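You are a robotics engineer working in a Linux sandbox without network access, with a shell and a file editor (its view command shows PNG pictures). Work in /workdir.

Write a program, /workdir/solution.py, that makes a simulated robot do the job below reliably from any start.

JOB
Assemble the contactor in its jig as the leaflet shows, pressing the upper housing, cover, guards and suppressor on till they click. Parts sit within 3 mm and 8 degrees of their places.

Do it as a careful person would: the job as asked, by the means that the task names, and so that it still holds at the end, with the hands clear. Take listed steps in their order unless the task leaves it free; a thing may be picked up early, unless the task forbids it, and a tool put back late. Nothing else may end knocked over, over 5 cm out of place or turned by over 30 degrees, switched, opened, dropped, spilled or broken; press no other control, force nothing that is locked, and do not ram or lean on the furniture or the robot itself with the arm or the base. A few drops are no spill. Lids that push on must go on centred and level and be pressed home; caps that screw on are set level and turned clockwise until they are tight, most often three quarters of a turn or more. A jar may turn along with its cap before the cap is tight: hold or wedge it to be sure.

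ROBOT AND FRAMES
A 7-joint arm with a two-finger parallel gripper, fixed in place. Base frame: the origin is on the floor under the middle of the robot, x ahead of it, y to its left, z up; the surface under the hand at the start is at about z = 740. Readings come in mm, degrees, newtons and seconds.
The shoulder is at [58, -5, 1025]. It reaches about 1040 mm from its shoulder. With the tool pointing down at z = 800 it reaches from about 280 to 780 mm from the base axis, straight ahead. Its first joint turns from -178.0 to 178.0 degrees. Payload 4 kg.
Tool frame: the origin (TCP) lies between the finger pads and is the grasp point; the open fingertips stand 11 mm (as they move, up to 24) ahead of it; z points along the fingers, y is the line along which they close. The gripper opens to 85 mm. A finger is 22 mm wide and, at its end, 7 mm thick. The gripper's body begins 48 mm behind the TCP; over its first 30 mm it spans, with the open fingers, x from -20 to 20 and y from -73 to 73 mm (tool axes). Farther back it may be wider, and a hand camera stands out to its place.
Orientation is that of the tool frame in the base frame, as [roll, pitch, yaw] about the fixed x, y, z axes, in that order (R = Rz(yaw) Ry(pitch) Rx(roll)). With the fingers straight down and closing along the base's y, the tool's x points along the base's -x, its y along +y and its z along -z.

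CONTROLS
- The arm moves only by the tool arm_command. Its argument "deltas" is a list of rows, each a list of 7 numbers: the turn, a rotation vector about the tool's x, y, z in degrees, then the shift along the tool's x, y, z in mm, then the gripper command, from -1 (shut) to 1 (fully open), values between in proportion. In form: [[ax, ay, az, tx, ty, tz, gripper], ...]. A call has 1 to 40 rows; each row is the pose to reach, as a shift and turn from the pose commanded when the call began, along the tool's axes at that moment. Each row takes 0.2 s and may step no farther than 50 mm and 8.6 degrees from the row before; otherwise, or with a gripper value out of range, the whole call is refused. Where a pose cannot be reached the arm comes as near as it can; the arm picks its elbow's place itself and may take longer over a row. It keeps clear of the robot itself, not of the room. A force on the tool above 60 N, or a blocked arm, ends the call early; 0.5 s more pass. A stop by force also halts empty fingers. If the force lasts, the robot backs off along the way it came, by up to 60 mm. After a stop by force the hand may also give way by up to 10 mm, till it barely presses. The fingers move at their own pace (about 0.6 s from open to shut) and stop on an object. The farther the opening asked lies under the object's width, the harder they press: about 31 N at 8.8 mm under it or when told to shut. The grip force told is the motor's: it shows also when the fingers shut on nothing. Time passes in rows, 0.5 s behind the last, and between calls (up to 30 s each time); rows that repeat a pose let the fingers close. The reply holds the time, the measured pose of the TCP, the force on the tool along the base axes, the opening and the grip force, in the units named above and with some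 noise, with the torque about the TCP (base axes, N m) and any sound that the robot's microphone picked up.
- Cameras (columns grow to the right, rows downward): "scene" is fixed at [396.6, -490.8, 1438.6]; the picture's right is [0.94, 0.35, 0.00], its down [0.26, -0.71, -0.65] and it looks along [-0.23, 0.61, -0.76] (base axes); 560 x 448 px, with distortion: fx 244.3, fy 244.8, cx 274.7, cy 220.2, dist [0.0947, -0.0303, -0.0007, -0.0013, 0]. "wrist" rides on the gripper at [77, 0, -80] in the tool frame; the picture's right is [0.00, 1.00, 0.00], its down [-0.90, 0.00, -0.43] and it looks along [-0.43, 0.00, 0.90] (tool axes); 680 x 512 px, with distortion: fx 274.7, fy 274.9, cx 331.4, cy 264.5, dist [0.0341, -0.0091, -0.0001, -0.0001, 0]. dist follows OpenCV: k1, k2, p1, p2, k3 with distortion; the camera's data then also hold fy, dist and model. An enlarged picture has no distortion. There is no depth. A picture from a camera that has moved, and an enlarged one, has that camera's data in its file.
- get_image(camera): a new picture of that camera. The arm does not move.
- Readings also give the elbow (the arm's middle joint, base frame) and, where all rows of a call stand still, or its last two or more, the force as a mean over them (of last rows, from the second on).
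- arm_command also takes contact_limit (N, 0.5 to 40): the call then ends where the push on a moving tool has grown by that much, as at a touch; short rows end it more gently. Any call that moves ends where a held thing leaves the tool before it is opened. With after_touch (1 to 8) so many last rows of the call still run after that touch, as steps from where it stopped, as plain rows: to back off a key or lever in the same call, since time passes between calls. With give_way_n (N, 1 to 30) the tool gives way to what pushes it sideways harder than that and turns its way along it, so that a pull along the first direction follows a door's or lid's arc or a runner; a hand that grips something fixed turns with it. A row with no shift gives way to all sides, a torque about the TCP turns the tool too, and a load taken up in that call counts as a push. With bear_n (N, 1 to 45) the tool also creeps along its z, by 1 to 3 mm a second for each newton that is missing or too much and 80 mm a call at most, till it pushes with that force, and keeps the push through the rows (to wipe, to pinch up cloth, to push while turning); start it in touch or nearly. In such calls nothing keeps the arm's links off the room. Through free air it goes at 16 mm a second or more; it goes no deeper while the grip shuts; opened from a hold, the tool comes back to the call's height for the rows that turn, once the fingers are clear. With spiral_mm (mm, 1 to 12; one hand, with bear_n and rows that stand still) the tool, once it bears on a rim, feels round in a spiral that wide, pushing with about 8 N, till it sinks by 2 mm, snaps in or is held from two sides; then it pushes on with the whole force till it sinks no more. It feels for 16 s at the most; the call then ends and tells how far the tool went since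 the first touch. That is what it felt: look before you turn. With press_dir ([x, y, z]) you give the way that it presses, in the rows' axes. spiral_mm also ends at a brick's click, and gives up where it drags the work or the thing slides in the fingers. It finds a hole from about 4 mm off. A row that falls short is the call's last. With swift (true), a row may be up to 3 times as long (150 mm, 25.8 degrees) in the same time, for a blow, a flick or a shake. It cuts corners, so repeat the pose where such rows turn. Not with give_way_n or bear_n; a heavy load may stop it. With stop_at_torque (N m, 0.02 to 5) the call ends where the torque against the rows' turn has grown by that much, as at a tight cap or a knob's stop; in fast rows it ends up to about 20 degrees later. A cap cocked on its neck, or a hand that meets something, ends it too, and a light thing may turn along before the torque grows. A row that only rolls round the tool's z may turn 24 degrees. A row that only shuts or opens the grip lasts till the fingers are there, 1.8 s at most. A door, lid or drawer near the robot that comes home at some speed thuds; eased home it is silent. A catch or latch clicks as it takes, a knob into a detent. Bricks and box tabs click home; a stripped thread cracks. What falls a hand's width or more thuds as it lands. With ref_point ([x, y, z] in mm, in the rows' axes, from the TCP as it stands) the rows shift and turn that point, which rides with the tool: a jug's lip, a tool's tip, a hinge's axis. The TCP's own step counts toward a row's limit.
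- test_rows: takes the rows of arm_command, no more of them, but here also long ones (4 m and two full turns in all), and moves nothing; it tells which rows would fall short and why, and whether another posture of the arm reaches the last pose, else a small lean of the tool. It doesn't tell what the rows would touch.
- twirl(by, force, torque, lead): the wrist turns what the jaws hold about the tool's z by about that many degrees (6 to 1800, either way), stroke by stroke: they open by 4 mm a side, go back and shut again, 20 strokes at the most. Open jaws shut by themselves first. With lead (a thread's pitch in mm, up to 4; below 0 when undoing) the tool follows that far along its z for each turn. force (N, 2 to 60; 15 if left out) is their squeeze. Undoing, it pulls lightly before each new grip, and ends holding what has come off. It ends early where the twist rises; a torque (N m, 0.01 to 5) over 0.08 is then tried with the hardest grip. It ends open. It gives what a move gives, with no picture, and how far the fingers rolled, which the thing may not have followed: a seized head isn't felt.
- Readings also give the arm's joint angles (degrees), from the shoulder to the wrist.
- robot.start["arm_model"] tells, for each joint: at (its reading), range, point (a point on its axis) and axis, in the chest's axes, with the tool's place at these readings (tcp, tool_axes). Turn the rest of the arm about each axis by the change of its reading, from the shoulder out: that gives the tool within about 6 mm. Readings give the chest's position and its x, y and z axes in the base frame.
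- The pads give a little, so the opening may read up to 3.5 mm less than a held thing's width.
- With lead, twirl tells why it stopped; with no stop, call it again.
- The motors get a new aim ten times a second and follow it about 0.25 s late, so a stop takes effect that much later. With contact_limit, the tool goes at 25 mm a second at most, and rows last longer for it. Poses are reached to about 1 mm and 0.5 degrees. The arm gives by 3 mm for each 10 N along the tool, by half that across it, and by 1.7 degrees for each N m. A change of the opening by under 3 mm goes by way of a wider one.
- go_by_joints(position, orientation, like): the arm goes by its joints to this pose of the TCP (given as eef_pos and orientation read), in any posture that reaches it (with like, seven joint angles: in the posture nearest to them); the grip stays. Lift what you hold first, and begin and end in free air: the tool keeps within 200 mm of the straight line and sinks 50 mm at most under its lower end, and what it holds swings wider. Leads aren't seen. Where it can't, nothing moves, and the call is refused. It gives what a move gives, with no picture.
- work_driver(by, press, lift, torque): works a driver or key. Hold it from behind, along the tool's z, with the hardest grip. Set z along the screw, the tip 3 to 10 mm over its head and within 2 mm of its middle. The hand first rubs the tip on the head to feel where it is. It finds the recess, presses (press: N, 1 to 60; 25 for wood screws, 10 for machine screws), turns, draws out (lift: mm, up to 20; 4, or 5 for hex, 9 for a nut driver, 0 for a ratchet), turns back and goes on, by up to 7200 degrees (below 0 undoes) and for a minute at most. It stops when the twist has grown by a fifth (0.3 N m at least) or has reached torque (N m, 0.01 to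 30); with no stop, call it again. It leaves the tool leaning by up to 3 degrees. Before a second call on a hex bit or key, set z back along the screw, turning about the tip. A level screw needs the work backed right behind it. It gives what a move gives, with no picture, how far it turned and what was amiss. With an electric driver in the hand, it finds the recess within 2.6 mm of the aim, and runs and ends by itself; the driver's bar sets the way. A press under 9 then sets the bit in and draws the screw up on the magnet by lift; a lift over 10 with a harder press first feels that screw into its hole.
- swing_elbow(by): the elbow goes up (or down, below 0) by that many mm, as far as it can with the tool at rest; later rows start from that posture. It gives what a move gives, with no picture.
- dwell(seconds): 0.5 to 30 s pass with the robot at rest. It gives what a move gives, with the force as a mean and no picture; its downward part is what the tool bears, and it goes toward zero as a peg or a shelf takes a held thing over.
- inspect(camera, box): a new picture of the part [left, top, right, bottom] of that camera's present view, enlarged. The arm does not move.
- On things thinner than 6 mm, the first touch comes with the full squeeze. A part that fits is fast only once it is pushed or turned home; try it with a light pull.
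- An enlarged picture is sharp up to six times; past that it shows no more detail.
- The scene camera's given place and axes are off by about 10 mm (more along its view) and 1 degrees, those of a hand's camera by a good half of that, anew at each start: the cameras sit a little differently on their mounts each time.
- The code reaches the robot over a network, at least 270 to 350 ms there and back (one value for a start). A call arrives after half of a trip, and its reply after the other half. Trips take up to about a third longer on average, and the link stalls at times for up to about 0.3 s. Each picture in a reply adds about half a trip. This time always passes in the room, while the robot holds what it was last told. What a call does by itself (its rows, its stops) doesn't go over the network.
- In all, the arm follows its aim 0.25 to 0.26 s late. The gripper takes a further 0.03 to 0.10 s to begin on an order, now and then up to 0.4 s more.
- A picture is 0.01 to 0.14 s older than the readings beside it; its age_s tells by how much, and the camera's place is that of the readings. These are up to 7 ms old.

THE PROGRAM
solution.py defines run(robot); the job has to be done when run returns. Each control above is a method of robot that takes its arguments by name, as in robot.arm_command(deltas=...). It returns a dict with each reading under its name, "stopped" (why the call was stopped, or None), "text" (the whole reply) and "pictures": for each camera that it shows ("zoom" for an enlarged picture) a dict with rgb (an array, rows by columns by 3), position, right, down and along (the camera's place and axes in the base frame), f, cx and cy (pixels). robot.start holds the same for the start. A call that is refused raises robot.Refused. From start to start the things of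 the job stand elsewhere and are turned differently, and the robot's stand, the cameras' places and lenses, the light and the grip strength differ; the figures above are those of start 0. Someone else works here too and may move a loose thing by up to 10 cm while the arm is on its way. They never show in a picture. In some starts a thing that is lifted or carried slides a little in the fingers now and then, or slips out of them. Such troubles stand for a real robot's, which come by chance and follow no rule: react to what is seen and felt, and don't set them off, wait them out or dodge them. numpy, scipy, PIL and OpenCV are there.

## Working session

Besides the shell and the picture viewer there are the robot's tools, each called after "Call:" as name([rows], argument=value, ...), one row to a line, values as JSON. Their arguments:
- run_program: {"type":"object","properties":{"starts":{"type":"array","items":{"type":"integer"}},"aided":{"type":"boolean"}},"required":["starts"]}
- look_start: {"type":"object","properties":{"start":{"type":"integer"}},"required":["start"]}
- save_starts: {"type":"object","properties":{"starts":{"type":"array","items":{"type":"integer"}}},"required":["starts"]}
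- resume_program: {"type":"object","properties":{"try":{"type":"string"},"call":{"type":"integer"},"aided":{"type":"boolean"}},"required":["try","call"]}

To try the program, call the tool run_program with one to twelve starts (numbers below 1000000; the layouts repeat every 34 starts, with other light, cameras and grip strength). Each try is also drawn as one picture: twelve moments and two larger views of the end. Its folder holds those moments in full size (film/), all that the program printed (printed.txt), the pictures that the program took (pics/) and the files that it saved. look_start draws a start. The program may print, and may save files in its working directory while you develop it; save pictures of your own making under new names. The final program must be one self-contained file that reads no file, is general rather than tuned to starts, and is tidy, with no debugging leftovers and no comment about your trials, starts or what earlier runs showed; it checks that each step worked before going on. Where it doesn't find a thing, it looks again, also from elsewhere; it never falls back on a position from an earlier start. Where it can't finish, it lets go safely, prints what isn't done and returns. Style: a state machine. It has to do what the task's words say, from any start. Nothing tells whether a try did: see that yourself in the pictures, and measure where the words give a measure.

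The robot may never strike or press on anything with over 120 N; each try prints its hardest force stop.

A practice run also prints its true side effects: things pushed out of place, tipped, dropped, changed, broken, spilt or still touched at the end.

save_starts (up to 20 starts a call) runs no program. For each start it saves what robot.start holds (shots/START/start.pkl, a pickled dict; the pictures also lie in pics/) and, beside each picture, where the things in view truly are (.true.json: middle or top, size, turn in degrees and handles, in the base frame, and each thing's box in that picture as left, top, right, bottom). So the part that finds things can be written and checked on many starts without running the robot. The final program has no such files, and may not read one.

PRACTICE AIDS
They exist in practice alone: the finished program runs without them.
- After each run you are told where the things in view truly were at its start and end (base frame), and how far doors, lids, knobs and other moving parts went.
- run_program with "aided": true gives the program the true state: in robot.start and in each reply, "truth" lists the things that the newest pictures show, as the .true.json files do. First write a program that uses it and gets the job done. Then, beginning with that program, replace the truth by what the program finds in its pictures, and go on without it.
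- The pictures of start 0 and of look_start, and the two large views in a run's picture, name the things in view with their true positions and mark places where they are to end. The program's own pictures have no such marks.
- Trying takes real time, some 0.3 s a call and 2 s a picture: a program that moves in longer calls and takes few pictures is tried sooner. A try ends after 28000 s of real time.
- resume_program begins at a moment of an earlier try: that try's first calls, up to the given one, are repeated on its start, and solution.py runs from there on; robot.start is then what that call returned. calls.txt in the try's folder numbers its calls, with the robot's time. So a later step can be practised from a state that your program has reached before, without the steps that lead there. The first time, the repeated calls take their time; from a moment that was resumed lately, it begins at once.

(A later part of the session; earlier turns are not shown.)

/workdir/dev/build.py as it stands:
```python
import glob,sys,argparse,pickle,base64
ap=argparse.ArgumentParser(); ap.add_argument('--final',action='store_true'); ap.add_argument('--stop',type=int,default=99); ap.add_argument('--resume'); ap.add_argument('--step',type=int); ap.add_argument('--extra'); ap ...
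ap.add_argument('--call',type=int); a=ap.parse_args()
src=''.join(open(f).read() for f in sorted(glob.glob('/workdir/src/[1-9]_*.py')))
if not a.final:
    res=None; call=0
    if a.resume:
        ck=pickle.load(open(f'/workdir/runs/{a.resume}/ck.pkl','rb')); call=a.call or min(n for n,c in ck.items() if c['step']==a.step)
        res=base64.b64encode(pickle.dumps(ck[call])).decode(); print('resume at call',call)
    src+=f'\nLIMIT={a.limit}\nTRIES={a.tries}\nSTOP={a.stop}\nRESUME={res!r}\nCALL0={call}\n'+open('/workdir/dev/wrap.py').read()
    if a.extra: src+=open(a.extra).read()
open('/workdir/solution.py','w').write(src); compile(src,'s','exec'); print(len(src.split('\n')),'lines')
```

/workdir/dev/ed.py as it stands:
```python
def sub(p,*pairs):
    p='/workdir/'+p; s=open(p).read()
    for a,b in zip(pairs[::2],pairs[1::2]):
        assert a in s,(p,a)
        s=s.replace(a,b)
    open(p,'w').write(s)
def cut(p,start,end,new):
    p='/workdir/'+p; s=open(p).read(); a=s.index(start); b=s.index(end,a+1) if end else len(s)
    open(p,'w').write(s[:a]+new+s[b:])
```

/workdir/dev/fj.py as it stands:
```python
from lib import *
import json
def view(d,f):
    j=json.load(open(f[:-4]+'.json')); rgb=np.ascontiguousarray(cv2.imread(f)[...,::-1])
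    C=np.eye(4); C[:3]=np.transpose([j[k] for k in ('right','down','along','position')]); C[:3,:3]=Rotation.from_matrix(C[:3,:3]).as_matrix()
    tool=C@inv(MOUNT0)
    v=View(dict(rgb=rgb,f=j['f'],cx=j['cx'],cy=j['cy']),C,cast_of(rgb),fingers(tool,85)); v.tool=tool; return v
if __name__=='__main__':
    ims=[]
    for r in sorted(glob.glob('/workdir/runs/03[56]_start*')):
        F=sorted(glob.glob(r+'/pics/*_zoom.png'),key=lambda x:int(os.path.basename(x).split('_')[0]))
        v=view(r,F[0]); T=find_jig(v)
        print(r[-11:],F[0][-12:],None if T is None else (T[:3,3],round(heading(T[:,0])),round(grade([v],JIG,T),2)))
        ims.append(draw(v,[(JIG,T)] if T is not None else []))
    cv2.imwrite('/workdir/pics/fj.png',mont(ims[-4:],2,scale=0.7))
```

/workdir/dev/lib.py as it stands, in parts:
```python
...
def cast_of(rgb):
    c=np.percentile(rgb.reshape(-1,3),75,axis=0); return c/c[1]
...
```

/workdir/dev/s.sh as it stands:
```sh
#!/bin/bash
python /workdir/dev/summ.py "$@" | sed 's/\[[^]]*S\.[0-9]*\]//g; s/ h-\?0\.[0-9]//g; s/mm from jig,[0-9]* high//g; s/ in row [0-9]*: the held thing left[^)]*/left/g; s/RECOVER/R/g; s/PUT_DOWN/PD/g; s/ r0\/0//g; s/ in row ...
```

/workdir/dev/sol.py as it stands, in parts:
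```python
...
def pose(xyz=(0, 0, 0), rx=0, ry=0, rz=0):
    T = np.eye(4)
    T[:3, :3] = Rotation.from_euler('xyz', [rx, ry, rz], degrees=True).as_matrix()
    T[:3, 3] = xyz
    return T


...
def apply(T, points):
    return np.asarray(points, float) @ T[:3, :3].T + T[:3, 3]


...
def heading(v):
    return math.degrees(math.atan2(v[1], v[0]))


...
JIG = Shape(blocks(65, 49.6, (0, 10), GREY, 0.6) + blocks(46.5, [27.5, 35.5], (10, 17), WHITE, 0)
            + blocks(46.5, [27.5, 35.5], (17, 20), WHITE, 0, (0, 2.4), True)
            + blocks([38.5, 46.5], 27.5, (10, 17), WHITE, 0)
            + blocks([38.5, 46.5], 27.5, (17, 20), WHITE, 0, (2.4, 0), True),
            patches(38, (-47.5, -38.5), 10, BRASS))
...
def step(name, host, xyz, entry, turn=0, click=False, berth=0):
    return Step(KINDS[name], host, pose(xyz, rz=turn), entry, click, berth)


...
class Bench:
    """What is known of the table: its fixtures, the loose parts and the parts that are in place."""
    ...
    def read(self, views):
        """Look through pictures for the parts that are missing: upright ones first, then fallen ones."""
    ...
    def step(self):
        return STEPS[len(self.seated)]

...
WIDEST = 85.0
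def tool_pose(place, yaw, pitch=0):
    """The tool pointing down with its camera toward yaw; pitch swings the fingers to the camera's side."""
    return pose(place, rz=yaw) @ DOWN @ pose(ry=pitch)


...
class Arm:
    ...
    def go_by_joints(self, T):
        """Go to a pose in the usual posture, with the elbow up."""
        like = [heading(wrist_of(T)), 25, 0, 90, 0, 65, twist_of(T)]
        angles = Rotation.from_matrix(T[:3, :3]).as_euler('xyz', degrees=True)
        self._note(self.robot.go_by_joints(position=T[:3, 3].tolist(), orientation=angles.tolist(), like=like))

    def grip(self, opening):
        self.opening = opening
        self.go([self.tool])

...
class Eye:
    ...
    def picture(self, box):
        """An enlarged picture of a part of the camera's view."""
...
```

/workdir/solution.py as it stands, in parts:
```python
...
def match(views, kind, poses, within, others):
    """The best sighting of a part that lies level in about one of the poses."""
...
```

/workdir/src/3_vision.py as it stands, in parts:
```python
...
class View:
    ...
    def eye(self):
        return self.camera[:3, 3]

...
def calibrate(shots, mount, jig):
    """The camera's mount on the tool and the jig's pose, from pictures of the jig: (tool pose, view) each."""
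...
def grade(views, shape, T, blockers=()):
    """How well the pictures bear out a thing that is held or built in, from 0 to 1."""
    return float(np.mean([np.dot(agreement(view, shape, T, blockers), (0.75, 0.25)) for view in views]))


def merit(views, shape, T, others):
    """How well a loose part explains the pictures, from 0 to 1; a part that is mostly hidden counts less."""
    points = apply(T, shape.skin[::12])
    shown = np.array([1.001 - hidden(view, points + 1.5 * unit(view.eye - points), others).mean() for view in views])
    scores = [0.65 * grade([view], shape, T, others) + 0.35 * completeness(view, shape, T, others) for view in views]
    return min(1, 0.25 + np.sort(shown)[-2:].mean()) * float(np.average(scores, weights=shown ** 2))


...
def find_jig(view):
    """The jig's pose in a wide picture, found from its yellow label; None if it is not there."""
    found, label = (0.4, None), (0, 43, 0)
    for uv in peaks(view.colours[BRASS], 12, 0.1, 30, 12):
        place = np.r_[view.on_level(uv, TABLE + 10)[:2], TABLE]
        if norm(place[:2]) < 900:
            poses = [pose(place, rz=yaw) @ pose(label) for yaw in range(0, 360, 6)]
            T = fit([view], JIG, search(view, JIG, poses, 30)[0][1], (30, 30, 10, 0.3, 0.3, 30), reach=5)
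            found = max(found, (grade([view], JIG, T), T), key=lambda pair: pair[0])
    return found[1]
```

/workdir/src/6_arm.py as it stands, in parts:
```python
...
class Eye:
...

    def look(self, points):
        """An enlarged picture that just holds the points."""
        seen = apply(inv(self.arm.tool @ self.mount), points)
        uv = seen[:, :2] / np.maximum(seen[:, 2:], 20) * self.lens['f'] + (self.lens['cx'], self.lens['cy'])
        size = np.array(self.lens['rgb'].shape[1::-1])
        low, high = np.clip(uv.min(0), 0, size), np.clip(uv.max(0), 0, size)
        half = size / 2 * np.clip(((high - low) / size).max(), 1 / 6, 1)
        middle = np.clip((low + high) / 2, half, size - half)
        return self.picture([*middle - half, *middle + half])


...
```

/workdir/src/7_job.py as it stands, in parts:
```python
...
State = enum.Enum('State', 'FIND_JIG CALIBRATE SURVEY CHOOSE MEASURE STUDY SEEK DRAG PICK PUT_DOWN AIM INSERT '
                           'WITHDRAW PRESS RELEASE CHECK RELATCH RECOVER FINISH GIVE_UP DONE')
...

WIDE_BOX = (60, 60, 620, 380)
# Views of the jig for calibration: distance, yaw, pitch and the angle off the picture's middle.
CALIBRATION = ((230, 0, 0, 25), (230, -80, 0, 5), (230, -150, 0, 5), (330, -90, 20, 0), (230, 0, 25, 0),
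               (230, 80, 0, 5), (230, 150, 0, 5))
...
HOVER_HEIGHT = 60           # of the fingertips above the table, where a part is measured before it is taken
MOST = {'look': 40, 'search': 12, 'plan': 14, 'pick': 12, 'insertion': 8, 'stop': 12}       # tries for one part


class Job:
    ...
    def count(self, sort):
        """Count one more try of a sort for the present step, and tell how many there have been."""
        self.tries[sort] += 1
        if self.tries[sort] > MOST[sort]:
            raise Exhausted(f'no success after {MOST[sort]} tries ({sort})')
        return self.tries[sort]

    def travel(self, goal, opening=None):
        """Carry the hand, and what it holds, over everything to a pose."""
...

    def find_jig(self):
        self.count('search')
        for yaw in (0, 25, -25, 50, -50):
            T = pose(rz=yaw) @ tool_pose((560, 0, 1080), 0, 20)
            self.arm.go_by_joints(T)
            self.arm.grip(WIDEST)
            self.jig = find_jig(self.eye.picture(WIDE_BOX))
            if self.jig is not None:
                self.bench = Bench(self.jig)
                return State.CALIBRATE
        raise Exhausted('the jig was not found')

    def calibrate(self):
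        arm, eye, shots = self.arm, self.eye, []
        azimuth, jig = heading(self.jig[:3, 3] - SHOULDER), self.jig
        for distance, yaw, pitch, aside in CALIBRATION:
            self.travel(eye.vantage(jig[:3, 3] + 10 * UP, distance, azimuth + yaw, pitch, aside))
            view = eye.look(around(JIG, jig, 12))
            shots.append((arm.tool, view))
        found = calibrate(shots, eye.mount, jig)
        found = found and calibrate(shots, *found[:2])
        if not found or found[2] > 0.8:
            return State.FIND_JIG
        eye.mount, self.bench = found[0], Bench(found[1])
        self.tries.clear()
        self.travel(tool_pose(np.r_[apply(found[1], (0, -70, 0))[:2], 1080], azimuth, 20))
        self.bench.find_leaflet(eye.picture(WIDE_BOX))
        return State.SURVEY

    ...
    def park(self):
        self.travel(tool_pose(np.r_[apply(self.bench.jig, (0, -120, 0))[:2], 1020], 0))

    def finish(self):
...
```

```bash
cd /workdir && export OMP_NUM_THREADS=1 OPENBLAS_NUM_THREADS=1 && cd dev && python - <<'E'
from ed import *
sub('src/3_vision.py',
"    found, label = (0.4, None), (0, 43, 0)\n","    found, label = (0.5, None), (0, 43, 0)\n",
"found = max(found, (grade([view], JIG, T), T), key=lambda pair: pair[0])","found = max(found, (merit([view], JIG, T, []), T), key=lambda pair: pair[0])")
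cut('src/7_job.py',"    def find_jig(self):","    def calibrate(self):",'''    def find_jig(self):
        """Look for the jig, at each try in another direction."""
        bearing = BEARINGS[(self.count('look for the jig') - 1) % len(BEARINGS)]
        self.arm.go_by_joints(pose(rz=bearing) @ tool_pose((560, 0, 1080), 0, 20))
        self.arm.grip(WIDEST)
        self.eye.cast = None
        self.jig = find_jig(self.eye.picture(WIDE_BOX))
        if self.jig is None:
            return State.FIND_JIG
        self.bench = Bench(self.jig)
        return State.CALIBRATE

''')
sub('src/7_job.py',
"WIDE_BOX = (60, 60, 620, 380)\n","WIDE_BOX = (60, 60, 620, 380)\nBEARINGS = (0, 40, -40, -75, -20, 20, 75)       # in which the jig is looked for\n",
"MOST = {'look': 40, 'search': 12, 'plan': 14, 'pick': 12, 'insertion': 8, 'stop': 12}       # tries for one part\n",
"# The most tries of each sort for one step.\nMOST = {'look for the jig': 21, 'look': 40, 'search': 12, 'plan': 14, 'pick': 12, 'insertion': 8, 'stop': 12}\n",
"        self.travel(tool_pose(np.r_[apply(self.bench.jig, (0, -120, 0))[:2], 1020], 0))\n",
"        jig = self.bench.jig\n        self.travel(tool_pose(np.r_[apply(jig, (0, -120, 0))[:2], 1020], heading(jig[:, 1])))\n")
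E
grep -n "cast" ../src/*.py; sed -n '/^class View/,/^def hidden/p' ../src/3_vision.py; python - <<'E'
from fj import *
for r in sorted(glob.glob('/workdir/runs/03[56]_start*')):
    F=sorted(glob.glob(r+'/pics/*_zoom.png'),key=lambda x:int(os.path.basename(x).split('_')[0]))
    print(r[-7:],[cast_of(cv2.imread(F[i])[...,::-1]).round(3)[[0,2]].tolist() for i in (0,8,13,-1)])
E
```

```text
../src/3_vision.py:19:    def __init__(self, picture, camera, cast, hand=()):
../src/3_vision.py:24:        self.white = (cast * np.percentile(self.rgb[::4, ::4, 1], 85)).astype(np.float32)
../src/6_arm.py:91:        self.mount, self.cast = inv(arm.tool) @ camera, None
../src/6_arm.py:102:        if self.cast is None:
../src/6_arm.py:104:            self.cast = table / table[1]
../src/6_arm.py:105:        return View(picture, self.arm.tool @ self.mount, self.cast, fingers(self.arm.tool, self.arm.width))
../src/7_job.py:101:        self.eye.cast = None
class View:
    """One enlarged picture with the pose of the camera (x right, y down, z ahead) that took it."""

    def __init__(self, picture, camera, cast, hand=()):
        self.rgb, self.camera, self.hand = picture['rgb'], camera, list(hand)
        self.f, self.centre = picture['f'], np.array([picture['cx'], picture['cy']])
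        self.size = np.array(self.rgb.shape[1::-1])
        self.log = np.log(cv2.GaussianBlur(self.rgb.astype(np.float32), (0, 0), 0.7) + 25)
        self.white = (cast * np.percentile(self.rgb[::4, ::4, 1], 85)).astype(np.float32)

    @property
    def eye(self):
        return self.camera[:3, 3]

    def project(self, points):
        q = (points - self.eye) @ self.camera[:3, :3]
        return q[..., :2] / np.maximum(q[..., 2:], 1) * self.f + self.centre

    def shows(self, points, margin=3):
        uv = self.project(points)
        return np.all((uv > margin) & (uv < self.size - 1 - margin), -1)

    def scale(self, point):
        """Pixels per mm at a point."""
        return self.f / max((point - self.eye) @ self.camera[:3, 2], 1)

    def on_level(self, uv, z):
        ray = np.concatenate([(uv - self.centre) / self.f, np.ones(np.shape(uv)[:-1] + (1,))], -1)
        ray = ray @ self.camera[:3, :3].T
        return self.eye + ray * (z - self.eye[2]) / ray[..., 2:]

    def swung(self, T, source, target):
        """The pose T, swung about the eye from the direction of one point to that of another."""
        axis = np.cross(unit(source - self.eye), unit(target - self.eye))
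        return twisted(T, np.r_[0, 0, 0, unit(axis) * math.asin(norm(axis))], self.eye)

    def sample(self, image, points):
        uv = self.project(points).astype(np.float32).reshape(len(points), -1, 2)
        values = cv2.remap(image, uv[..., 0], uv[..., 1], cv2.INTER_LINEAR, borderMode=cv2.BORDER_REPLICATE)
        return values.reshape(points.shape[:-1] + image.shape[2:])

    def likeness(self, rgb):
        """How much each pixel looks like each colour, from 0 to 1 (colours first)."""
        c = np.log((rgb + 6) / self.white)
        features = np.stack([c[..., 1], c[..., 0] - c[..., 1], c[..., 1] - c[..., 2]], -1)
        return np.stack([np.exp(-0.5 * np.square(np.square((features - k[:3]) / k[3:]).sum(-1) / 2.5))
                         for k in COLOURS])

    def colours(self):
        return self.likeness(cv2.GaussianBlur(self.rgb.astype(np.float32), (0, 0), 0.8))

    def lines(self):
        """A mask of the clear edges in the picture, one pixel wide."""
        gx, gy = ((cv2.Sobel(self.log, -1, *order) * 250).astype(np.int16) for order in ((1, 0), (0, 1)))
        return cv2.Canny(gx, gy, 2000 * FAINT_EDGE, 4000 * FAINT_EDGE, L2gradient=True) > 0


def hidden(view, points, blockers):
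start24 [[0.978, 1.017], [0.978, 1.022], [0.973, 1.027], [0.952, 1.152]]
start25 [[1.019, 0.938], [1.017, 0.942], [1.018, 0.946], [1.015, 0.947]]
start26 [[0.987, 0.994], [0.987, 0.994], [0.988, 1.0], [1.0, 1.0]]
start27 [[1.018, 0.97], [1.023, 0.972], [1.015, 0.974], [0.992, 1.071]]
start28 [[0.994, 0.934], [1.006, 0.94], [0.994, 0.947], [0.969, 1.008]]
start29 [[0.989, 0.989], [0.989, 0.989], [0.984, 0.995], [0.98, 1.094]]
start30 [[0.982, 1.049], [0.984, 1.043], [0.983, 1.061], [0.957, 1.123]]
start31 [[0.941, 1.018], [0.945, 1.016], [0.944, 1.025], [0.939, 1.027]]
start32 [[1.0, 0.994], [1.0, 0.989], [1.0, 1.0], [0.967, 1.099]]
start33 [[0.938, 0.921], [0.945, 0.92], [1.006, 0.949], [1.006, 0.948]]
```

```bash
cd /workdir && export OMP_NUM_THREADS=1 OPENBLAS_NUM_THREADS=1 && cd dev && python - <<'E'
from ed import *
sub('src/7_job.py',
"        self.eye.cast = None\n","",
"self.eye.picture(WIDE_BOX)","self.eye.overview()",
"WIDE_BOX = (60, 60, 620, 380)\n","")
sub('src/6_arm.py',
'''    def look(self, points):''','''    def overview(self):
        """A wide picture of the table, by whose white the colours of later pictures are judged."""
        self.cast = None
        return self.picture((60, 60, 620, 380))

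    def look(self, points):''')
E
cd .. && python dev/build.py --tries 99 --limit 3000
```

```text
2157 lines
```

Call:
run_program(starts=[33,67,169,305])

```text
start 33: the program ran to its end; ended at 64 s after 31 calls; force stops 0; side effects: none; picture: runs/039_start33/film.png
truly, at the start (base frame, mm): lower housing middle [281.0, 563.0, 763.0], turned -20.0 degrees; magnet core middle [352.0, 776.0, 755.0], turned 156.0 degrees; copper coil middle [197.0, 759.0, 751.0], turned -121.0 degrees; return spring middle [505.0, 469.0, 747.0], turned -73.0 degrees; contact carrier middle [339.0, 633.0, 757.0], turned 111.0 degrees; brass terminal middle [252.0, 457.0, 748.0], turned -94.0 degrees; brass terminal middle [573.0, 382.0, 748.0], turned -62.0 degrees; brass terminal middle [601.0, 437.0, 748.0], turned 48.0 degrees; brass terminal middle [290.0, 405.0, 748.0], turned -162.0 degrees; brass terminal middle [371.0, 379.0, 748.0], turned -64.0 degrees; brass terminal middle [684.0, 484.0, 748.0], turned 76.0 degrees; contact bridge middle [566.0, 459.0, 751.0], turned -122.0 degrees; contact bridge middle [414.0, 426.0, 751.0], turned -122.0 degrees; contact bridge middle [423.0, 250.0, 751.0], turned -58.0 degrees; upper housing middle [453.0, 695.0, 758.0], turned 0.0 degrees; arc cover middle [609.0, 517.0, 755.0], turned -133.0 degrees
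truly, at the end (base frame, mm): lower housing middle [281.0, 563.0, 763.0], turned -20.0 degrees; magnet core middle [352.0, 776.0, 755.0], turned 156.0 degrees; copper coil middle [197.0, 759.0, 751.0], turned -121.0 degrees; return spring middle [505.0, 469.0, 747.0], turned -73.0 degrees; contact carrier middle [339.0, 633.0, 757.0], turned 111.0 degrees; brass terminal middle [252.0, 457.0, 748.0], turned -94.0 degrees; brass terminal middle [573.0, 382.0, 748.0], turned -62.0 degrees; brass terminal middle [601.0, 437.0, 748.0], turned 48.0 degrees; brass terminal middle [290.0, 405.0, 748.0], turned -162.0 degrees; brass terminal middle [371.0, 379.0, 748.0], turned -64.0 degrees; brass terminal middle [684.0, 484.0, 748.0], turned 76.0 degrees; contact bridge middle [566.0, 459.0, 751.0], turned -122.0 degrees; contact bridge middle [414.0, 426.0, 751.0], turned -122.0 degrees; contact bridge middle [423.0, 250.0, 751.0], turned -58.0 degrees; upper housing middle [453.0, 695.0, 758.0], turned 0.0 degrees; arc cover middle [609.0, 517.0, 755.0], turned -133.0 degrees
in run
    try: _J.run()
         ~~~~~~^^
  File "solution.py", line 2075, in <lambda>
    g = lambda *a, **k: f(orig, *a, **k)
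                        ~^^^^^^^^^^^^^^^
  File "solution.py", line 2142, in _
    s.state = s.advance(s.state)
              ~~~~~~~~~^^^^^^^^^
  File "solution.py", line 1613, in advance
    return getattr(self, state.name.lower())()
           ~~~~~~~~~~~~~~~~~~~~~~~~~~~~~~~~~^^
  File "solution.py", line 1683, in calibrate
    self.bench.find_leaflet(eye.picture(WIDE_BOX))
                                        ^^^^^^^^
NameError: name 'WIDE_BOX' is not defined

dev: 0 seated, 31 calls, 65s

start 67: the program ran to its end; ended at 61 s after 31 calls; force stops 0; side effects: none; picture: runs/039_start67/film.png
truly, at the start (base frame, mm): lower housing middle [281.0, 563.0, 763.0], turned -20.0 degrees; magnet core middle [352.0, 776.0, 755.0], turned 156.0 degrees; copper coil middle [197.0, 759.0, 751.0], turned -121.0 degrees; return spring middle [505.0, 469.0, 747.0], turned -73.0 degrees; contact carrier middle [339.0, 633.0, 757.0], turned 111.0 degrees; brass terminal middle [252.0, 457.0, 748.0], turned -94.0 degrees; brass terminal middle [573.0, 382.0, 748.0], turned -62.0 degrees; brass terminal middle [601.0, 437.0, 748.0], turned 48.0 degrees; brass terminal middle [290.0, 405.0, 748.0], turned -162.0 degrees; brass terminal middle [371.0, 379.0, 748.0], turned -64.0 degrees; brass terminal middle [684.0, 484.0, 748.0], turned 76.0 degrees; contact bridge middle [566.0, 459.0, 751.0], turned -122.0 degrees; contact bridge middle [414.0, 426.0, 751.0], turned -122.0 degrees; contact bridge middle [423.0, 250.0, 751.0], turned -58.0 degrees; upper housing middle [453.0, 695.0, 758.0], turned 0.0 degrees; arc cover middle [609.0, 517.0, 755.0], turned -133.0 degrees
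truly, at the end (base frame, mm): lower housing middle [281.0, 563.0, 763.0], turned -20.0 degrees; magnet core middle [352.0, 776.0, 755.0], turned 156.0 degrees; copper coil middle [197.0, 759.0, 751.0], turned -121.0 degrees; return spring middle [505.0, 469.0, 747.0], turned -73.0 degrees; contact carrier middle [339.0, 633.0, 757.0], turned 111.0 degrees; brass terminal middle [252.0, 457.0, 748.0], turned -94.0 degrees; brass terminal middle [573.0, 382.0, 748.0], turned -62.0 degrees; brass terminal middle [601.0, 437.0, 748.0], turned 48.0 degrees; brass terminal middle [290.0, 405.0, 748.0], turned -162.0 degrees; brass terminal middle [371.0, 379.0, 748.0], turned -64.0 degrees; brass terminal middle [684.0, 484.0, 748.0], turned 76.0 degrees; contact bridge middle [566.0, 459.0, 751.0], turned -122.0 degrees; contact bridge middle [414.0, 426.0, 751.0], turned -122.0 degrees; contact bridge middle [423.0, 250.0, 751.0], turned -58.0 degrees; upper housing middle [453.0, 695.0, 758.0], turned 0.0 degrees; arc cover middle [609.0, 517.0, 755.0], turned -133.0 degrees
in run
    try: _J.run()
         ~~~~~~^^
  File "solution.py", line 2075, in <lambda>
    g = lambda *a, **k: f(orig, *a, **k)
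                        ~^^^^^^^^^^^^^^^
  File "solution.py", line 2142, in _
    s.state = s.advance(s.state)
              ~~~~~~~~~^^^^^^^^^
  File "solution.py", line 1613, in advance
    return getattr(self, state.name.lower())()
           ~~~~~~~~~~~~~~~~~~~~~~~~~~~~~~~~~^^
  File "solution.py", line 1683, in calibrate
    self.bench.find_leaflet(eye.picture(WIDE_BOX))
                                        ^^^^^^^^
NameError: name 'WIDE_BOX' is not defined

dev: 0 seated, 31 calls, 64s

start 169: the program ran to its end; ended at 60 s after 31 calls; force stops 0; side effects: none; picture: runs/039_start169/film.png
truly, at the start (base frame, mm): lower housing middle [281.0, 563.0, 763.0], turned -20.0 degrees; magnet core middle [352.0, 776.0, 755.0], turned 156.0 degrees; copper coil middle [197.0, 759.0, 751.0], turned -121.0 degrees; return spring middle [505.0, 469.0, 747.0], turned -73.0 degrees; contact carrier middle [339.0, 633.0, 757.0], turned 111.0 degrees; brass terminal middle [252.0, 457.0, 748.0], turned -94.0 degrees; brass terminal middle [573.0, 382.0, 748.0], turned -62.0 degrees; brass terminal middle [601.0, 437.0, 748.0], turned 48.0 degrees; brass terminal middle [290.0, 405.0, 748.0], turned -162.0 degrees; brass terminal middle [371.0, 379.0, 748.0], turned -64.0 degrees; brass terminal middle [684.0, 484.0, 748.0], turned 76.0 degrees; contact bridge middle [566.0, 459.0, 751.0], turned -122.0 degrees; contact bridge middle [414.0, 426.0, 751.0], turned -122.0 degrees; contact bridge middle [423.0, 250.0, 751.0], turned -58.0 degrees; upper housing middle [453.0, 695.0, 758.0], turned 0.0 degrees; arc cover middle [609.0, 517.0, 755.0], turned -133.0 degrees
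truly, at the end (base frame, mm): lower housing middle [281.0, 563.0, 763.0], turned -20.0 degrees; magnet core middle [352.0, 776.0, 755.0], turned 156.0 degrees; copper coil middle [197.0, 759.0, 751.0], turned -121.0 degrees; return spring middle [505.0, 469.0, 747.0], turned -73.0 degrees; contact carrier middle [339.0, 633.0, 757.0], turned 111.0 degrees; brass terminal middle [252.0, 457.0, 748.0], turned -94.0 degrees; brass terminal middle [573.0, 382.0, 748.0], turned -62.0 degrees; brass terminal middle [601.0, 437.0, 748.0], turned 48.0 degrees; brass terminal middle [290.0, 405.0, 748.0], turned -162.0 degrees; brass terminal middle [371.0, 379.0, 748.0], turned -64.0 degrees; brass terminal middle [684.0, 484.0, 748.0], turned 76.0 degrees; contact bridge middle [566.0, 459.0, 751.0], turned -122.0 degrees; contact bridge middle [414.0, 426.0, 751.0], turned -122.0 degrees; contact bridge middle [423.0, 250.0, 751.0], turned -58.0 degrees; upper housing middle [453.0, 695.0, 758.0], turned 0.0 degrees; arc cover middle [609.0, 517.0, 755.0], turned -133.0 degrees
in run
    try: _J.run()
         ~~~~~~^^
  File "solution.py", line 2075, in <lambda>
    g = lambda *a, **k: f(orig, *a, **k)
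                        ~^^^^^^^^^^^^^^^
  File "solution.py", line 2142, in _
    s.state = s.advance(s.state)
              ~~~~~~~~~^^^^^^^^^
  File "solution.py", line 1613, in advance
    return getattr(self, state.name.lower())()
           ~~~~~~~~~~~~~~~~~~~~~~~~~~~~~~~~~^^
  File "solution.py", line 1683, in calibrate
    self.bench.find_leaflet(eye.picture(WIDE_BOX))
                                        ^^^^^^^^
NameError: name 'WIDE_BOX' is not defined

dev: 0 seated, 31 calls, 62s

start 305: the program ran to its end; ended at 62 s after 31 calls; force stops 0; side effects: none; picture: runs/039_start305/film.png
truly, at the start (base frame, mm): lower housing middle [281.0, 563.0, 763.0], turned -20.0 degrees; magnet core middle [352.0, 776.0, 755.0], turned 156.0 degrees; copper coil middle [197.0, 759.0, 751.0], turned -121.0 degrees; return spring middle [505.0, 469.0, 747.0], turned -73.0 degrees; contact carrier middle [339.0, 633.0, 757.0], turned 111.0 degrees; brass terminal middle [252.0, 457.0, 748.0], turned -94.0 degrees; brass terminal middle [573.0, 382.0, 748.0], turned -62.0 degrees; brass terminal middle [601.0, 437.0, 748.0], turned 48.0 degrees; brass terminal middle [290.0, 405.0, 748.0], turned -162.0 degrees; brass terminal middle [371.0, 379.0, 748.0], turned -64.0 degrees; brass terminal middle [684.0, 484.0, 748.0], turned 76.0 degrees; contact bridge middle [566.0, 459.0, 751.0], turned -122.0 degrees; contact bridge middle [414.0, 426.0, 751.0], turned -122.0 degrees; upper housing middle [453.0, 695.0, 758.0], turned 0.0 degrees; arc cover middle [609.0, 517.0, 755.0], turned -133.0 degrees; finger guard middle [357.0, 473.0, 749.0], turned -94.0 degrees
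truly, at the end (base frame, mm): lower housing middle [281.0, 563.0, 763.0], turned -20.0 degrees; magnet core middle [352.0, 776.0, 755.0], turned 156.0 degrees; copper coil middle [197.0, 759.0, 751.0], turned -121.0 degrees; return spring middle [505.0, 469.0, 747.0], turned -73.0 degrees; contact carrier middle [339.0, 633.0, 757.0], turned 111.0 degrees; brass terminal middle [252.0, 457.0, 748.0], turned -94.0 degrees; brass terminal middle [573.0, 382.0, 748.0], turned -62.0 degrees; brass terminal middle [601.0, 437.0, 748.0], turned 48.0 degrees; brass terminal middle [290.0, 405.0, 748.0], turned -162.0 degrees; brass terminal middle [371.0, 379.0, 748.0], turned -64.0 degrees; brass terminal middle [684.0, 484.0, 748.0], turned 76.0 degrees; contact bridge middle [566.0, 459.0, 751.0], turned -122.0 degrees; contact bridge middle [414.0, 426.0, 751.0], turned -122.0 degrees; contact bridge middle [423.0, 250.0, 751.0], turned -58.0 degrees; upper housing middle [453.0, 695.0, 758.0], turned 0.0 degrees; arc cover middle [609.0, 517.0, 755.0], turned -133.0 degrees
in run
    try: _J.run()
         ~~~~~~^^
  File "solution.py", line 2075, in <lambda>
    g = lambda *a, **k: f(orig, *a, **k)
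                        ~^^^^^^^^^^^^^^^
  File "solution.py", line 2142, in _
    s.state = s.advance(s.state)
              ~~~~~~~~~^^^^^^^^^
  File "solution.py", line 1613, in advance
    return getattr(self, state.name.lower())()
           ~~~~~~~~~~~~~~~~~~~~~~~~~~~~~~~~~^^
  File "solution.py", line 1683, in calibrate
    self.bench.find_leaflet(eye.picture(WIDE_BOX))
                                        ^^^^^^^^
NameError: name 'WIDE_BOX' is not defined

dev: 0 seated, 31 calls, 66s
```

```bash
cd /workdir && export OMP_NUM_THREADS=1 OPENBLAS_NUM_THREADS=1 && cd dev && python - <<'E'
from ed import *
sub('src/7_job.py',"eye.picture(WIDE_BOX)","eye.overview()")
open('/workdir/dev/build.py','a').write('''
import dis,builtins,types
g=types.ModuleType('chk'); sys.modules['chk']=g
core=''.join(open(f).read() for f in sorted(glob.glob('/workdir/src/[1-9]_*.py'))); code=compile(core,'s','exec'); exec(code,g.__dict__)
def walk(c):
    for i in dis.get_instructions(c):
        if i.opname=='LOAD_GLOBAL' and i.argval not in g.__dict__ and not hasattr(builtins,i.argval): print('UNDEFINED',i.argval,c.co_name)
    for k in c.co_consts:
        if isinstance(k,types.CodeType): walk(k)
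walk(code); print('longest line',max(map(len,core.split('\\n'))))
''')
E
cd .. && python dev/build.py --tries 99 --limit 3000 && grep -h "calibrated\|==" runs/039_start*/log.txt | cut -c1-170
```

```text
2157 lines
longest line 120
== FIND_JIG step None  (0s)
== FIND_JIG step None  (9s)
== CALIBRATE step 0 lower housing (16s)
calibrated ('[ 76.23  -2.12 -86.77] r[-25.8   0.2  89.7]', '[439.84 543.05 740.07] r[  0.    0.  -44.9]', '0.25') from [443.25 545.52 739.26] r[ -0.   0. -45.]
calibrated ('[ 76.24  -2.22 -86.83] r[-25.8   0.2  89.7]', '[439.81 543.03 740.13] r[  0.    0.  -44.8]', '0.25') from [439.84 543.05 740.07] r[  0.    0.  -44.9]
== FIND_JIG step None  (0s)
== FIND_JIG step None  (10s)
== CALIBRATE step 0 lower housing (17s)
calibrated ('[ 71.86  -2.31 -77.24] r[-24.8   0.1  90.4]', '[439.9  543.1  740.41] r[  0.   0. -45.]', '0.26') from [438.8  540.83 744.24] r[ -0.    0.  -44.7]
calibrated ('[ 71.83  -2.33 -77.24] r[-24.8   0.1  90.4]', '[439.9  543.1  740.41] r[  0.    0.  -45.1]', '0.26') from [439.9  543.1  740.41] r[  0.   0. -45.]
== FIND_JIG step None  (0s)
== FIND_JIG step None  (10s)
== CALIBRATE step 0 lower housing (18s)
calibrated ('[ 77.11   4.97 -81.08] r[-25.4   0.3  90.5]', '[439.87 543.02 740.47] r[  0.    0.  -45.1]', '0.24') from [433.99 545.29 742.13] r[ -0.    0.  -44.7]
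calibrated ('[ 77.11   5.   -81.08] r[-25.4   0.3  90.5]', '[439.87 543.02 740.47] r[  0.    0.  -45.1]', '0.24') from [439.87 543.02 740.47] r[  0.    0.  -45.1]
== FIND_JIG step None  (0s)
== FIND_JIG step None  (9s)
== CALIBRATE step 0 lower housing (17s)
calibrated ('[ 77.02  -1.76 -81.14] r[-25.6   0.1  90.8]', '[439.92 543.09 739.69] r[  0.   0. -45.]', '0.32') from [440.01 539.39 740.55] r[ -0.    0.  -44.2]
calibrated ('[ 77.07  -1.8  -81.07] r[-25.6   0.1  90.8]', '[439.89 543.08 739.68] r[  0.    0.  -44.9]', '0.31') from [439.92 543.09 739.69] r[  0.   0. -45.]
```

Call:
run_program(starts=[33,67,169,305])

```text
start 33: the program ran to its end; ended at 1263 s after 588 calls; force stops 0; side effects: none; picture: runs/040_start33/film.png
truly, at the start (base frame, mm): lower housing middle [281.0, 563.0, 763.0], turned -20.0 degrees; magnet core middle [352.0, 776.0, 755.0], turned 156.0 degrees; copper coil middle [197.0, 759.0, 751.0], turned -121.0 degrees; return spring middle [505.0, 469.0, 747.0], turned -73.0 degrees; contact carrier middle [339.0, 633.0, 757.0], turned 111.0 degrees; brass terminal middle [252.0, 457.0, 748.0], turned -94.0 degrees; brass terminal middle [573.0, 382.0, 748.0], turned -62.0 degrees; brass terminal middle [601.0, 437.0, 748.0], turned 48.0 degrees; brass terminal middle [290.0, 405.0, 748.0], turned -162.0 degrees; brass terminal middle [371.0, 379.0, 748.0], turned -64.0 degrees; brass terminal middle [684.0, 484.0, 748.0], turned 76.0 degrees; contact bridge middle [566.0, 459.0, 751.0], turned -122.0 degrees; contact bridge middle [414.0, 426.0, 751.0], turned -122.0 degrees; contact bridge middle [423.0, 250.0, 751.0], turned -58.0 degrees; upper housing middle [453.0, 695.0, 758.0], turned 0.0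 degrees; arc cover middle [609.0, 517.0, 755.0], turned -133.0 degrees
truly, at the end (base frame, mm): lower housing middle [440.0, 543.0, 773.0], turned -45.0 degrees; brass terminal middle [411.0, 552.0, 819.0], turned 135.0 degrees; brass terminal middle [460.0, 524.0, 819.0], turned -45.0 degrees; brass terminal middle [432.0, 573.0, 819.0], turned 135.0 degrees; brass terminal middle [421.0, 562.0, 819.0], turned 135.0 degrees; brass terminal middle [449.0, 514.0, 819.0], turned -45.0 degrees; brass terminal middle [470.0, 535.0, 819.0], turned -46.0 degrees; upper housing middle [440.0, 543.0, 804.0], turned -45.0 degrees; arc cover middle [440.0, 543.0, 831.0], turned -45.0 degrees; finger guard middle [465.0, 518.0, 826.0], turned -45.0 degrees; finger guard middle [415.0, 568.0, 826.0], turned -45.0 degrees; surge suppressor middle [440.0, 543.0, 851.0], turned -45.0 degrees; leaflet middle [643.0, 746.0, 873.0], turned -45.0 degrees
The contactor is assembled.
dev: 19 seated, 588 calls, 1383s

start 67: the program ran to its end; ended at 1197 s after 573 calls; force stops 0; side effects: none; picture: runs/040_start67/film.png
truly, at the start (base frame, mm): lower housing middle [281.0, 563.0, 763.0], turned -20.0 degrees; magnet core middle [352.0, 776.0, 755.0], turned 156.0 degrees; copper coil middle [197.0, 759.0, 751.0], turned -121.0 degrees; return spring middle [505.0, 469.0, 747.0], turned -73.0 degrees; contact carrier middle [339.0, 633.0, 757.0], turned 111.0 degrees; brass terminal middle [252.0, 457.0, 748.0], turned -94.0 degrees; brass terminal middle [573.0, 382.0, 748.0], turned -62.0 degrees; brass terminal middle [601.0, 437.0, 748.0], turned 48.0 degrees; brass terminal middle [290.0, 405.0, 748.0], turned -162.0 degrees; brass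 terminal middle [371.0, 379.0, 748.0], turned -64.0 degrees; brass terminal middle [684.0, 484.0, 748.0], turned 76.0 degrees; contact bridge middle [566.0, 459.0, 751.0], turned -122.0 degrees; contact bridge middle [414.0, 426.0, 751.0], turned -122.0 degrees; contact bridge middle [423.0, 250.0, 751.0], turned -58.0 degrees; upper housing middle [453.0, 695.0, 758.0], turned 0.0 degrees; arc cover middle [609.0, 517.0, 755.0], turned -133.0 degrees
truly, at the end (base frame, mm): lower housing middle [440.0, 543.0, 773.0], turned -45.0 degrees; brass terminal middle [410.0, 552.0, 819.0], turned 135.0 degrees; brass terminal middle [459.0, 524.0, 819.0], turned -44.0 degrees; brass terminal middle [432.0, 573.0, 819.0], turned 135.0 degrees; brass terminal middle [421.0, 563.0, 819.0], turned 135.0 degrees; brass terminal middle [448.0, 514.0, 819.0], turned -45.0 degrees; brass terminal middle [470.0, 535.0, 819.0], turned -45.0 degrees; upper housing middle [440.0, 543.0, 804.0], turned -45.0 degrees; arc cover middle [440.0, 543.0, 831.0], turned -45.0 degrees; finger guard middle [465.0, 519.0, 826.0], turned -45.0 degrees; finger guard middle [415.0, 568.0, 826.0], turned -45.0 degrees; surge suppressor middle [440.0, 543.0, 851.0], turned -45.0 degrees; leaflet middle [643.0, 746.0, 873.0], turned -45.0 degrees
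The contactor is assembled.
dev: 19 seated, 573 calls, 1348s

start 169: the program ran to its end; ended at 1176 s after 556 calls; force stops 0; side effects: none; picture: runs/040_start169/film.png
truly, at the start (base frame, mm): lower housing middle [281.0, 563.0, 763.0], turned -20.0 degrees; magnet core middle [352.0, 776.0, 755.0], turned 156.0 degrees; copper coil middle [197.0, 759.0, 751.0], turned -121.0 degrees; return spring middle [505.0, 469.0, 747.0], turned -73.0 degrees; contact carrier middle [339.0, 633.0, 757.0], turned 111.0 degrees; brass terminal middle [252.0, 457.0, 748.0], turned -94.0 degrees; brass terminal middle [573.0, 382.0, 748.0], turned -62.0 degrees; brass terminal middle [601.0, 437.0, 748.0], turned 48.0 degrees; brass terminal middle [290.0, 405.0, 748.0], turned -162.0 degrees; brass terminal middle [371.0, 379.0, 748.0], turned -64.0 degrees; brass terminal middle [684.0, 484.0, 748.0], turned 76.0 degrees; contact bridge middle [566.0, 459.0, 751.0], turned -122.0 degrees; contact bridge middle [414.0, 426.0, 751.0], turned -122.0 degrees; contact bridge middle [423.0, 250.0, 751.0], turned -58.0 degrees; upper housing middle [453.0, 695.0, 758.0], turned 0.0 degrees; arc cover middle [609.0, 517.0, 755.0], turned -133.0 degrees
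truly, at the end (base frame, mm): lower housing middle [440.0, 544.0, 773.0], turned -45.0 degrees; brass terminal middle [410.0, 552.0, 819.0], turned 136.0 degrees; brass terminal middle [459.0, 524.0, 819.0], turned -45.0 degrees; brass terminal middle [432.0, 574.0, 819.0], turned 135.0 degrees; brass terminal middle [421.0, 563.0, 819.0], turned 135.0 degrees; brass terminal middle [449.0, 514.0, 819.0], turned -45.0 degrees; brass terminal middle [470.0, 535.0, 819.0], turned -44.0 degrees; upper housing middle [440.0, 544.0, 804.0], turned -45.0 degrees; arc cover middle [440.0, 544.0, 831.0], turned -45.0 degrees; finger guard middle [465.0, 519.0, 826.0], turned -45.0 degrees; finger guard middle [415.0, 569.0, 826.0], turned -45.0 degrees; surge suppressor middle [440.0, 544.0, 851.0], turned -45.0 degrees; leaflet middle [643.0, 746.0, 873.0], turned -45.0 degrees
The contactor is assembled.
dev: 19 seated, 556 calls, 1322s

start 305: the program ran to its end; ended at 1204 s after 557 calls; force stops 0; side effects: none; picture: runs/040_start305/film.png
truly, at the start (base frame, mm): lower housing middle [281.0, 563.0, 763.0], turned -20.0 degrees; magnet core middle [352.0, 776.0, 755.0], turned 156.0 degrees; copper coil middle [197.0, 759.0, 751.0], turned -121.0 degrees; return spring middle [505.0, 469.0, 747.0], turned -73.0 degrees; contact carrier middle [339.0, 633.0, 757.0], turned 111.0 degrees; brass terminal middle [252.0, 457.0, 748.0], turned -94.0 degrees; brass terminal middle [573.0, 382.0, 748.0], turned -62.0 degrees; brass terminal middle [601.0, 437.0, 748.0], turned 48.0 degrees; brass terminal middle [290.0, 405.0, 748.0], turned -162.0 degrees; brass terminal middle [371.0, 379.0, 748.0], turned -64.0 degrees; brass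 terminal middle [684.0, 484.0, 748.0], turned 76.0 degrees; contact bridge middle [566.0, 459.0, 751.0], turned -122.0 degrees; contact bridge middle [414.0, 426.0, 751.0], turned -122.0 degrees; upper housing middle [453.0, 695.0, 758.0], turned 0.0 degrees; arc cover middle [609.0, 517.0, 755.0], turned -133.0 degrees; finger guard middle [357.0, 473.0, 749.0], turned -94.0 degrees
truly, at the end (base frame, mm): lower housing middle [440.0, 543.0, 773.0], turned -45.0 degrees; brass terminal middle [411.0, 552.0, 819.0], turned 136.0 degrees; brass terminal middle [460.0, 524.0, 819.0], turned -46.0 degrees; brass terminal middle [432.0, 573.0, 819.0], turned 135.0 degrees; brass terminal middle [421.0, 562.0, 819.0], turned 135.0 degrees; brass terminal middle [449.0, 514.0, 819.0], turned -45.0 degrees; brass terminal middle [470.0, 535.0, 819.0], turned -45.0 degrees; upper housing middle [440.0, 543.0, 804.0], turned -45.0 degrees; arc cover middle [440.0, 543.0, 831.0], turned -45.0 degrees; finger guard middle [465.0, 518.0, 826.0], turned -45.0 degrees; finger guard middle [415.0, 568.0, 826.0], turned -45.0 degrees; surge suppressor middle [440.0, 543.0, 851.0], turned -45.0 degrees; leaflet middle [643.0, 746.0, 873.0], turned -45.0 degrees
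The contactor is assembled.
dev: 19 seated, 557 calls, 1347s
```

```bash
cd /workdir; for s in 33 67 169 305; do dev/s.sh 040_start$s | cut -c1-1500; done
```

```text
## 040_start33 lowe SURVEY low.61; core cor.62 PD cor.61; coil STOP(left) R SEEK coi.72; spri spr.77; carr; uppe upp.74 PD upp.68 snap; term; term; term h2.5; term; term; term ter.73 PD STOP(left) R SEEK ter.69 h2.7; brid; brid; brid; cove snap; guar snap; guar snap; supp SLID[-0.1, -0.0, 3.1]/3 snap || left:  FINISH
## 040_start67 lowe SURVEY low.62; core cor.61 PD cor.62; coil h1.4; spri spr.78; carr; uppe upp.73 PD upp.67 b10 snap; term b10; term; term h3.2; term; term; term ter.71 PD ter.72 h3.2; brid; brid SLID[-1.6, -0.1, 0.1]/-2; brid; cove snap; guar snap; guar snap; supp snap || left:  FINISH
## 040_start169 lowe SURVEY h1.3; core cor.65 PD cor.65; coil b10 h1.6; spri spr.78 h1.1; carr h1.3; uppe upp.74 PD upp.69 b10 snap; term; term; term h3.1; term b10; term; term ter.73 PD ter.72 h3.4; brid; brid; brid b10; cove snap; guar snap; guar snap; supp snap || left:  FINISH
## 040_start305 lowe SURVEY; core cor.61 PD cor.62; coil; spri spr.77 h1.0; carr b10 h1.2; uppe upp.73 PD upp.67 b10 snap; term; term; term h3.0; term; term; term ter.72 PD ter.70 h3.1; brid; brid; brid; cove snap; guar snap; guar snap; supp snap || left:  FINISH
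```

View /workdir/runs/040_start33/film.png

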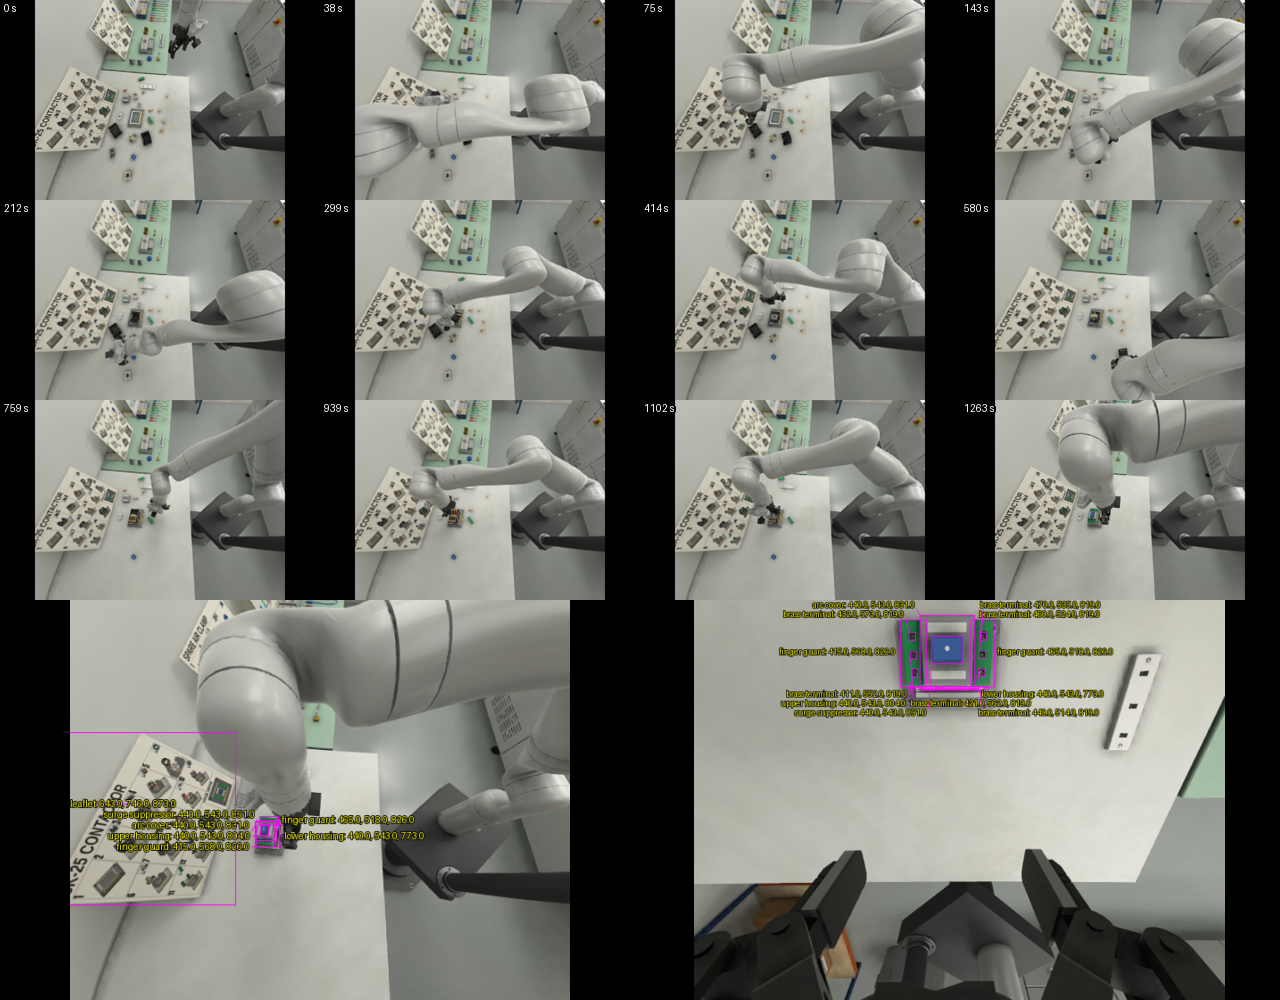

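```bash
cd /workdir && export OMP_NUM_THREADS=1 OPENBLAS_NUM_THREADS=1 && python - <<'E'
import glob,re,collections,os
R=collections.defaultdict(list)
for d in sorted(glob.glob('runs/*_start*')):
    m=re.match(r'runs/(\d+)_start(\d+)',d); p=d+'/printed.txt'
    if not m or not os.path.exists(p): continue
    t=open(p).read()
    if int(m[1])<17: continue
    R[int(m[2])%34].append(f"{m[1]}:{m[2]}{'+' if 'assembled' in t else '-'}")
for k in range(34): print(k,' '.join(R[k]))
E
python dev/build.py --final && cp solution.py dev/final_041.py && diff dev/final_035.py solution.py
```

```text
0 017:0- 018:0- 019:0- 020:0- 021:0- 022:0+ 028:34+
1 022:1+ 027:35-
2 022:2+ 028:36+
3 023:3- 024:3- 028:37- 029:37- 030:71+
4 023:4- 027:38+ 030:72+
5 022:5+ 028:39- 029:39-
6 024:6+ 027:40+ 030:74+
7 022:7- 023:7- 028:41+
8 024:8- 025:8- 028:42+ 030:76+
9 023:9+ 029:43- 030:77+
10 022:10+ 027:44+
11 024:11- 027:45+ 030:79+ 033:45+
12 024:12- 029:46-
13 024:13+ 027:47-
14 026:14+ 029:48-
15 026:15+ 029:49-
16 026:16+
17 026:17-
18 026:18+
19 026:19+ 033:53- 034:53+
20 031:20+ 034:54+
21 031:21+ 034:55+
22 031:22+
23 031:23+ 032:23- 033:23+ 034:57+
24 035:24+
25 035:25+
26 035:26+
27 035:27+
28 035:28+
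29 036:29+
30 036:30+
31 036:31+
32 036:32+
33 036:33- 038:305- 039:169- 039:305- 039:33- 039:67- 040:169+ 040:305+ 040:33+ 040:67+
2020 lines
longest line 120
815c815
<     found, label = (0.4, None), (0, 43, 0)
---
>     found, label = (0.5, None), (0, 43, 0)
821c821
<             found = max(found, (grade([view], JIG, T), T), key=lambda pair: pair[0])
---
>             found = max(found, (merit([view], JIG, T, []), T), key=lambda pair: pair[0])
1543a1544,1548
>     def overview(self):
>         """A wide picture of the table, by whose white the colours of later pictures are judged."""
>         self.cast = None
>         return self.picture((60, 60, 620, 380))
> 
1575c1580
< WIDE_BOX = (60, 60, 620, 380)
---
> BEARINGS = (0, 40, -40, -75, -20, 20, 75)       # in which the jig is looked for
1582c1587,1588
< MOST = {'look': 40, 'search': 12, 'plan': 14, 'pick': 12, 'insertion': 8, 'stop': 12}       # tries for one part
---
> # The most tries of each sort for one step.
> MOST = {'look for the jig': 21, 'look': 40, 'search': 12, 'plan': 14, 'pick': 12, 'insertion': 8, 'stop': 12}
1653,1662c1659,1667
<         self.count('search')
<         for yaw in (0, 25, -25, 50, -50):
<             T = pose(rz=yaw) @ tool_pose((560, 0, 1080), 0, 20)
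<             self.arm.go_by_joints(T)
<             self.arm.grip(WIDEST)
<             self.jig = find_jig(self.eye.picture(WIDE_BOX))
<             if self.jig is not None:
<                 self.bench = Bench(self.jig)
<                 return State.CALIBRATE
<         raise Exhausted('the jig was not found')
---
>         """Look for the jig, at each try in another direction."""
>         bearing = BEARINGS[(self.count('look for the jig') - 1) % len(BEARINGS)]
>         self.arm.go_by_joints(pose(rz=bearing) @ tool_pose((560, 0, 1080), 0, 20))
>         self.arm.grip(WIDEST)
>         self.jig = find_jig(self.eye.overview())
>         if self.jig is None:
>             return State.FIND_JIG
>         self.bench = Bench(self.jig)
>         return State.CALIBRATE
1678c1683
<         self.bench.find_leaflet(eye.picture(WIDE_BOX))
---
>         self.bench.find_leaflet(eye.overview())
1992c1997,1998
<         self.travel(tool_pose(np.r_[apply(self.bench.jig, (0, -120, 0))[:2], 1020], 0))
---
>         jig = self.bench.jig
>         self.travel(tool_pose(np.r_[apply(jig, (0, -120, 0))[:2], 1020], heading(jig[:, 1])))
```

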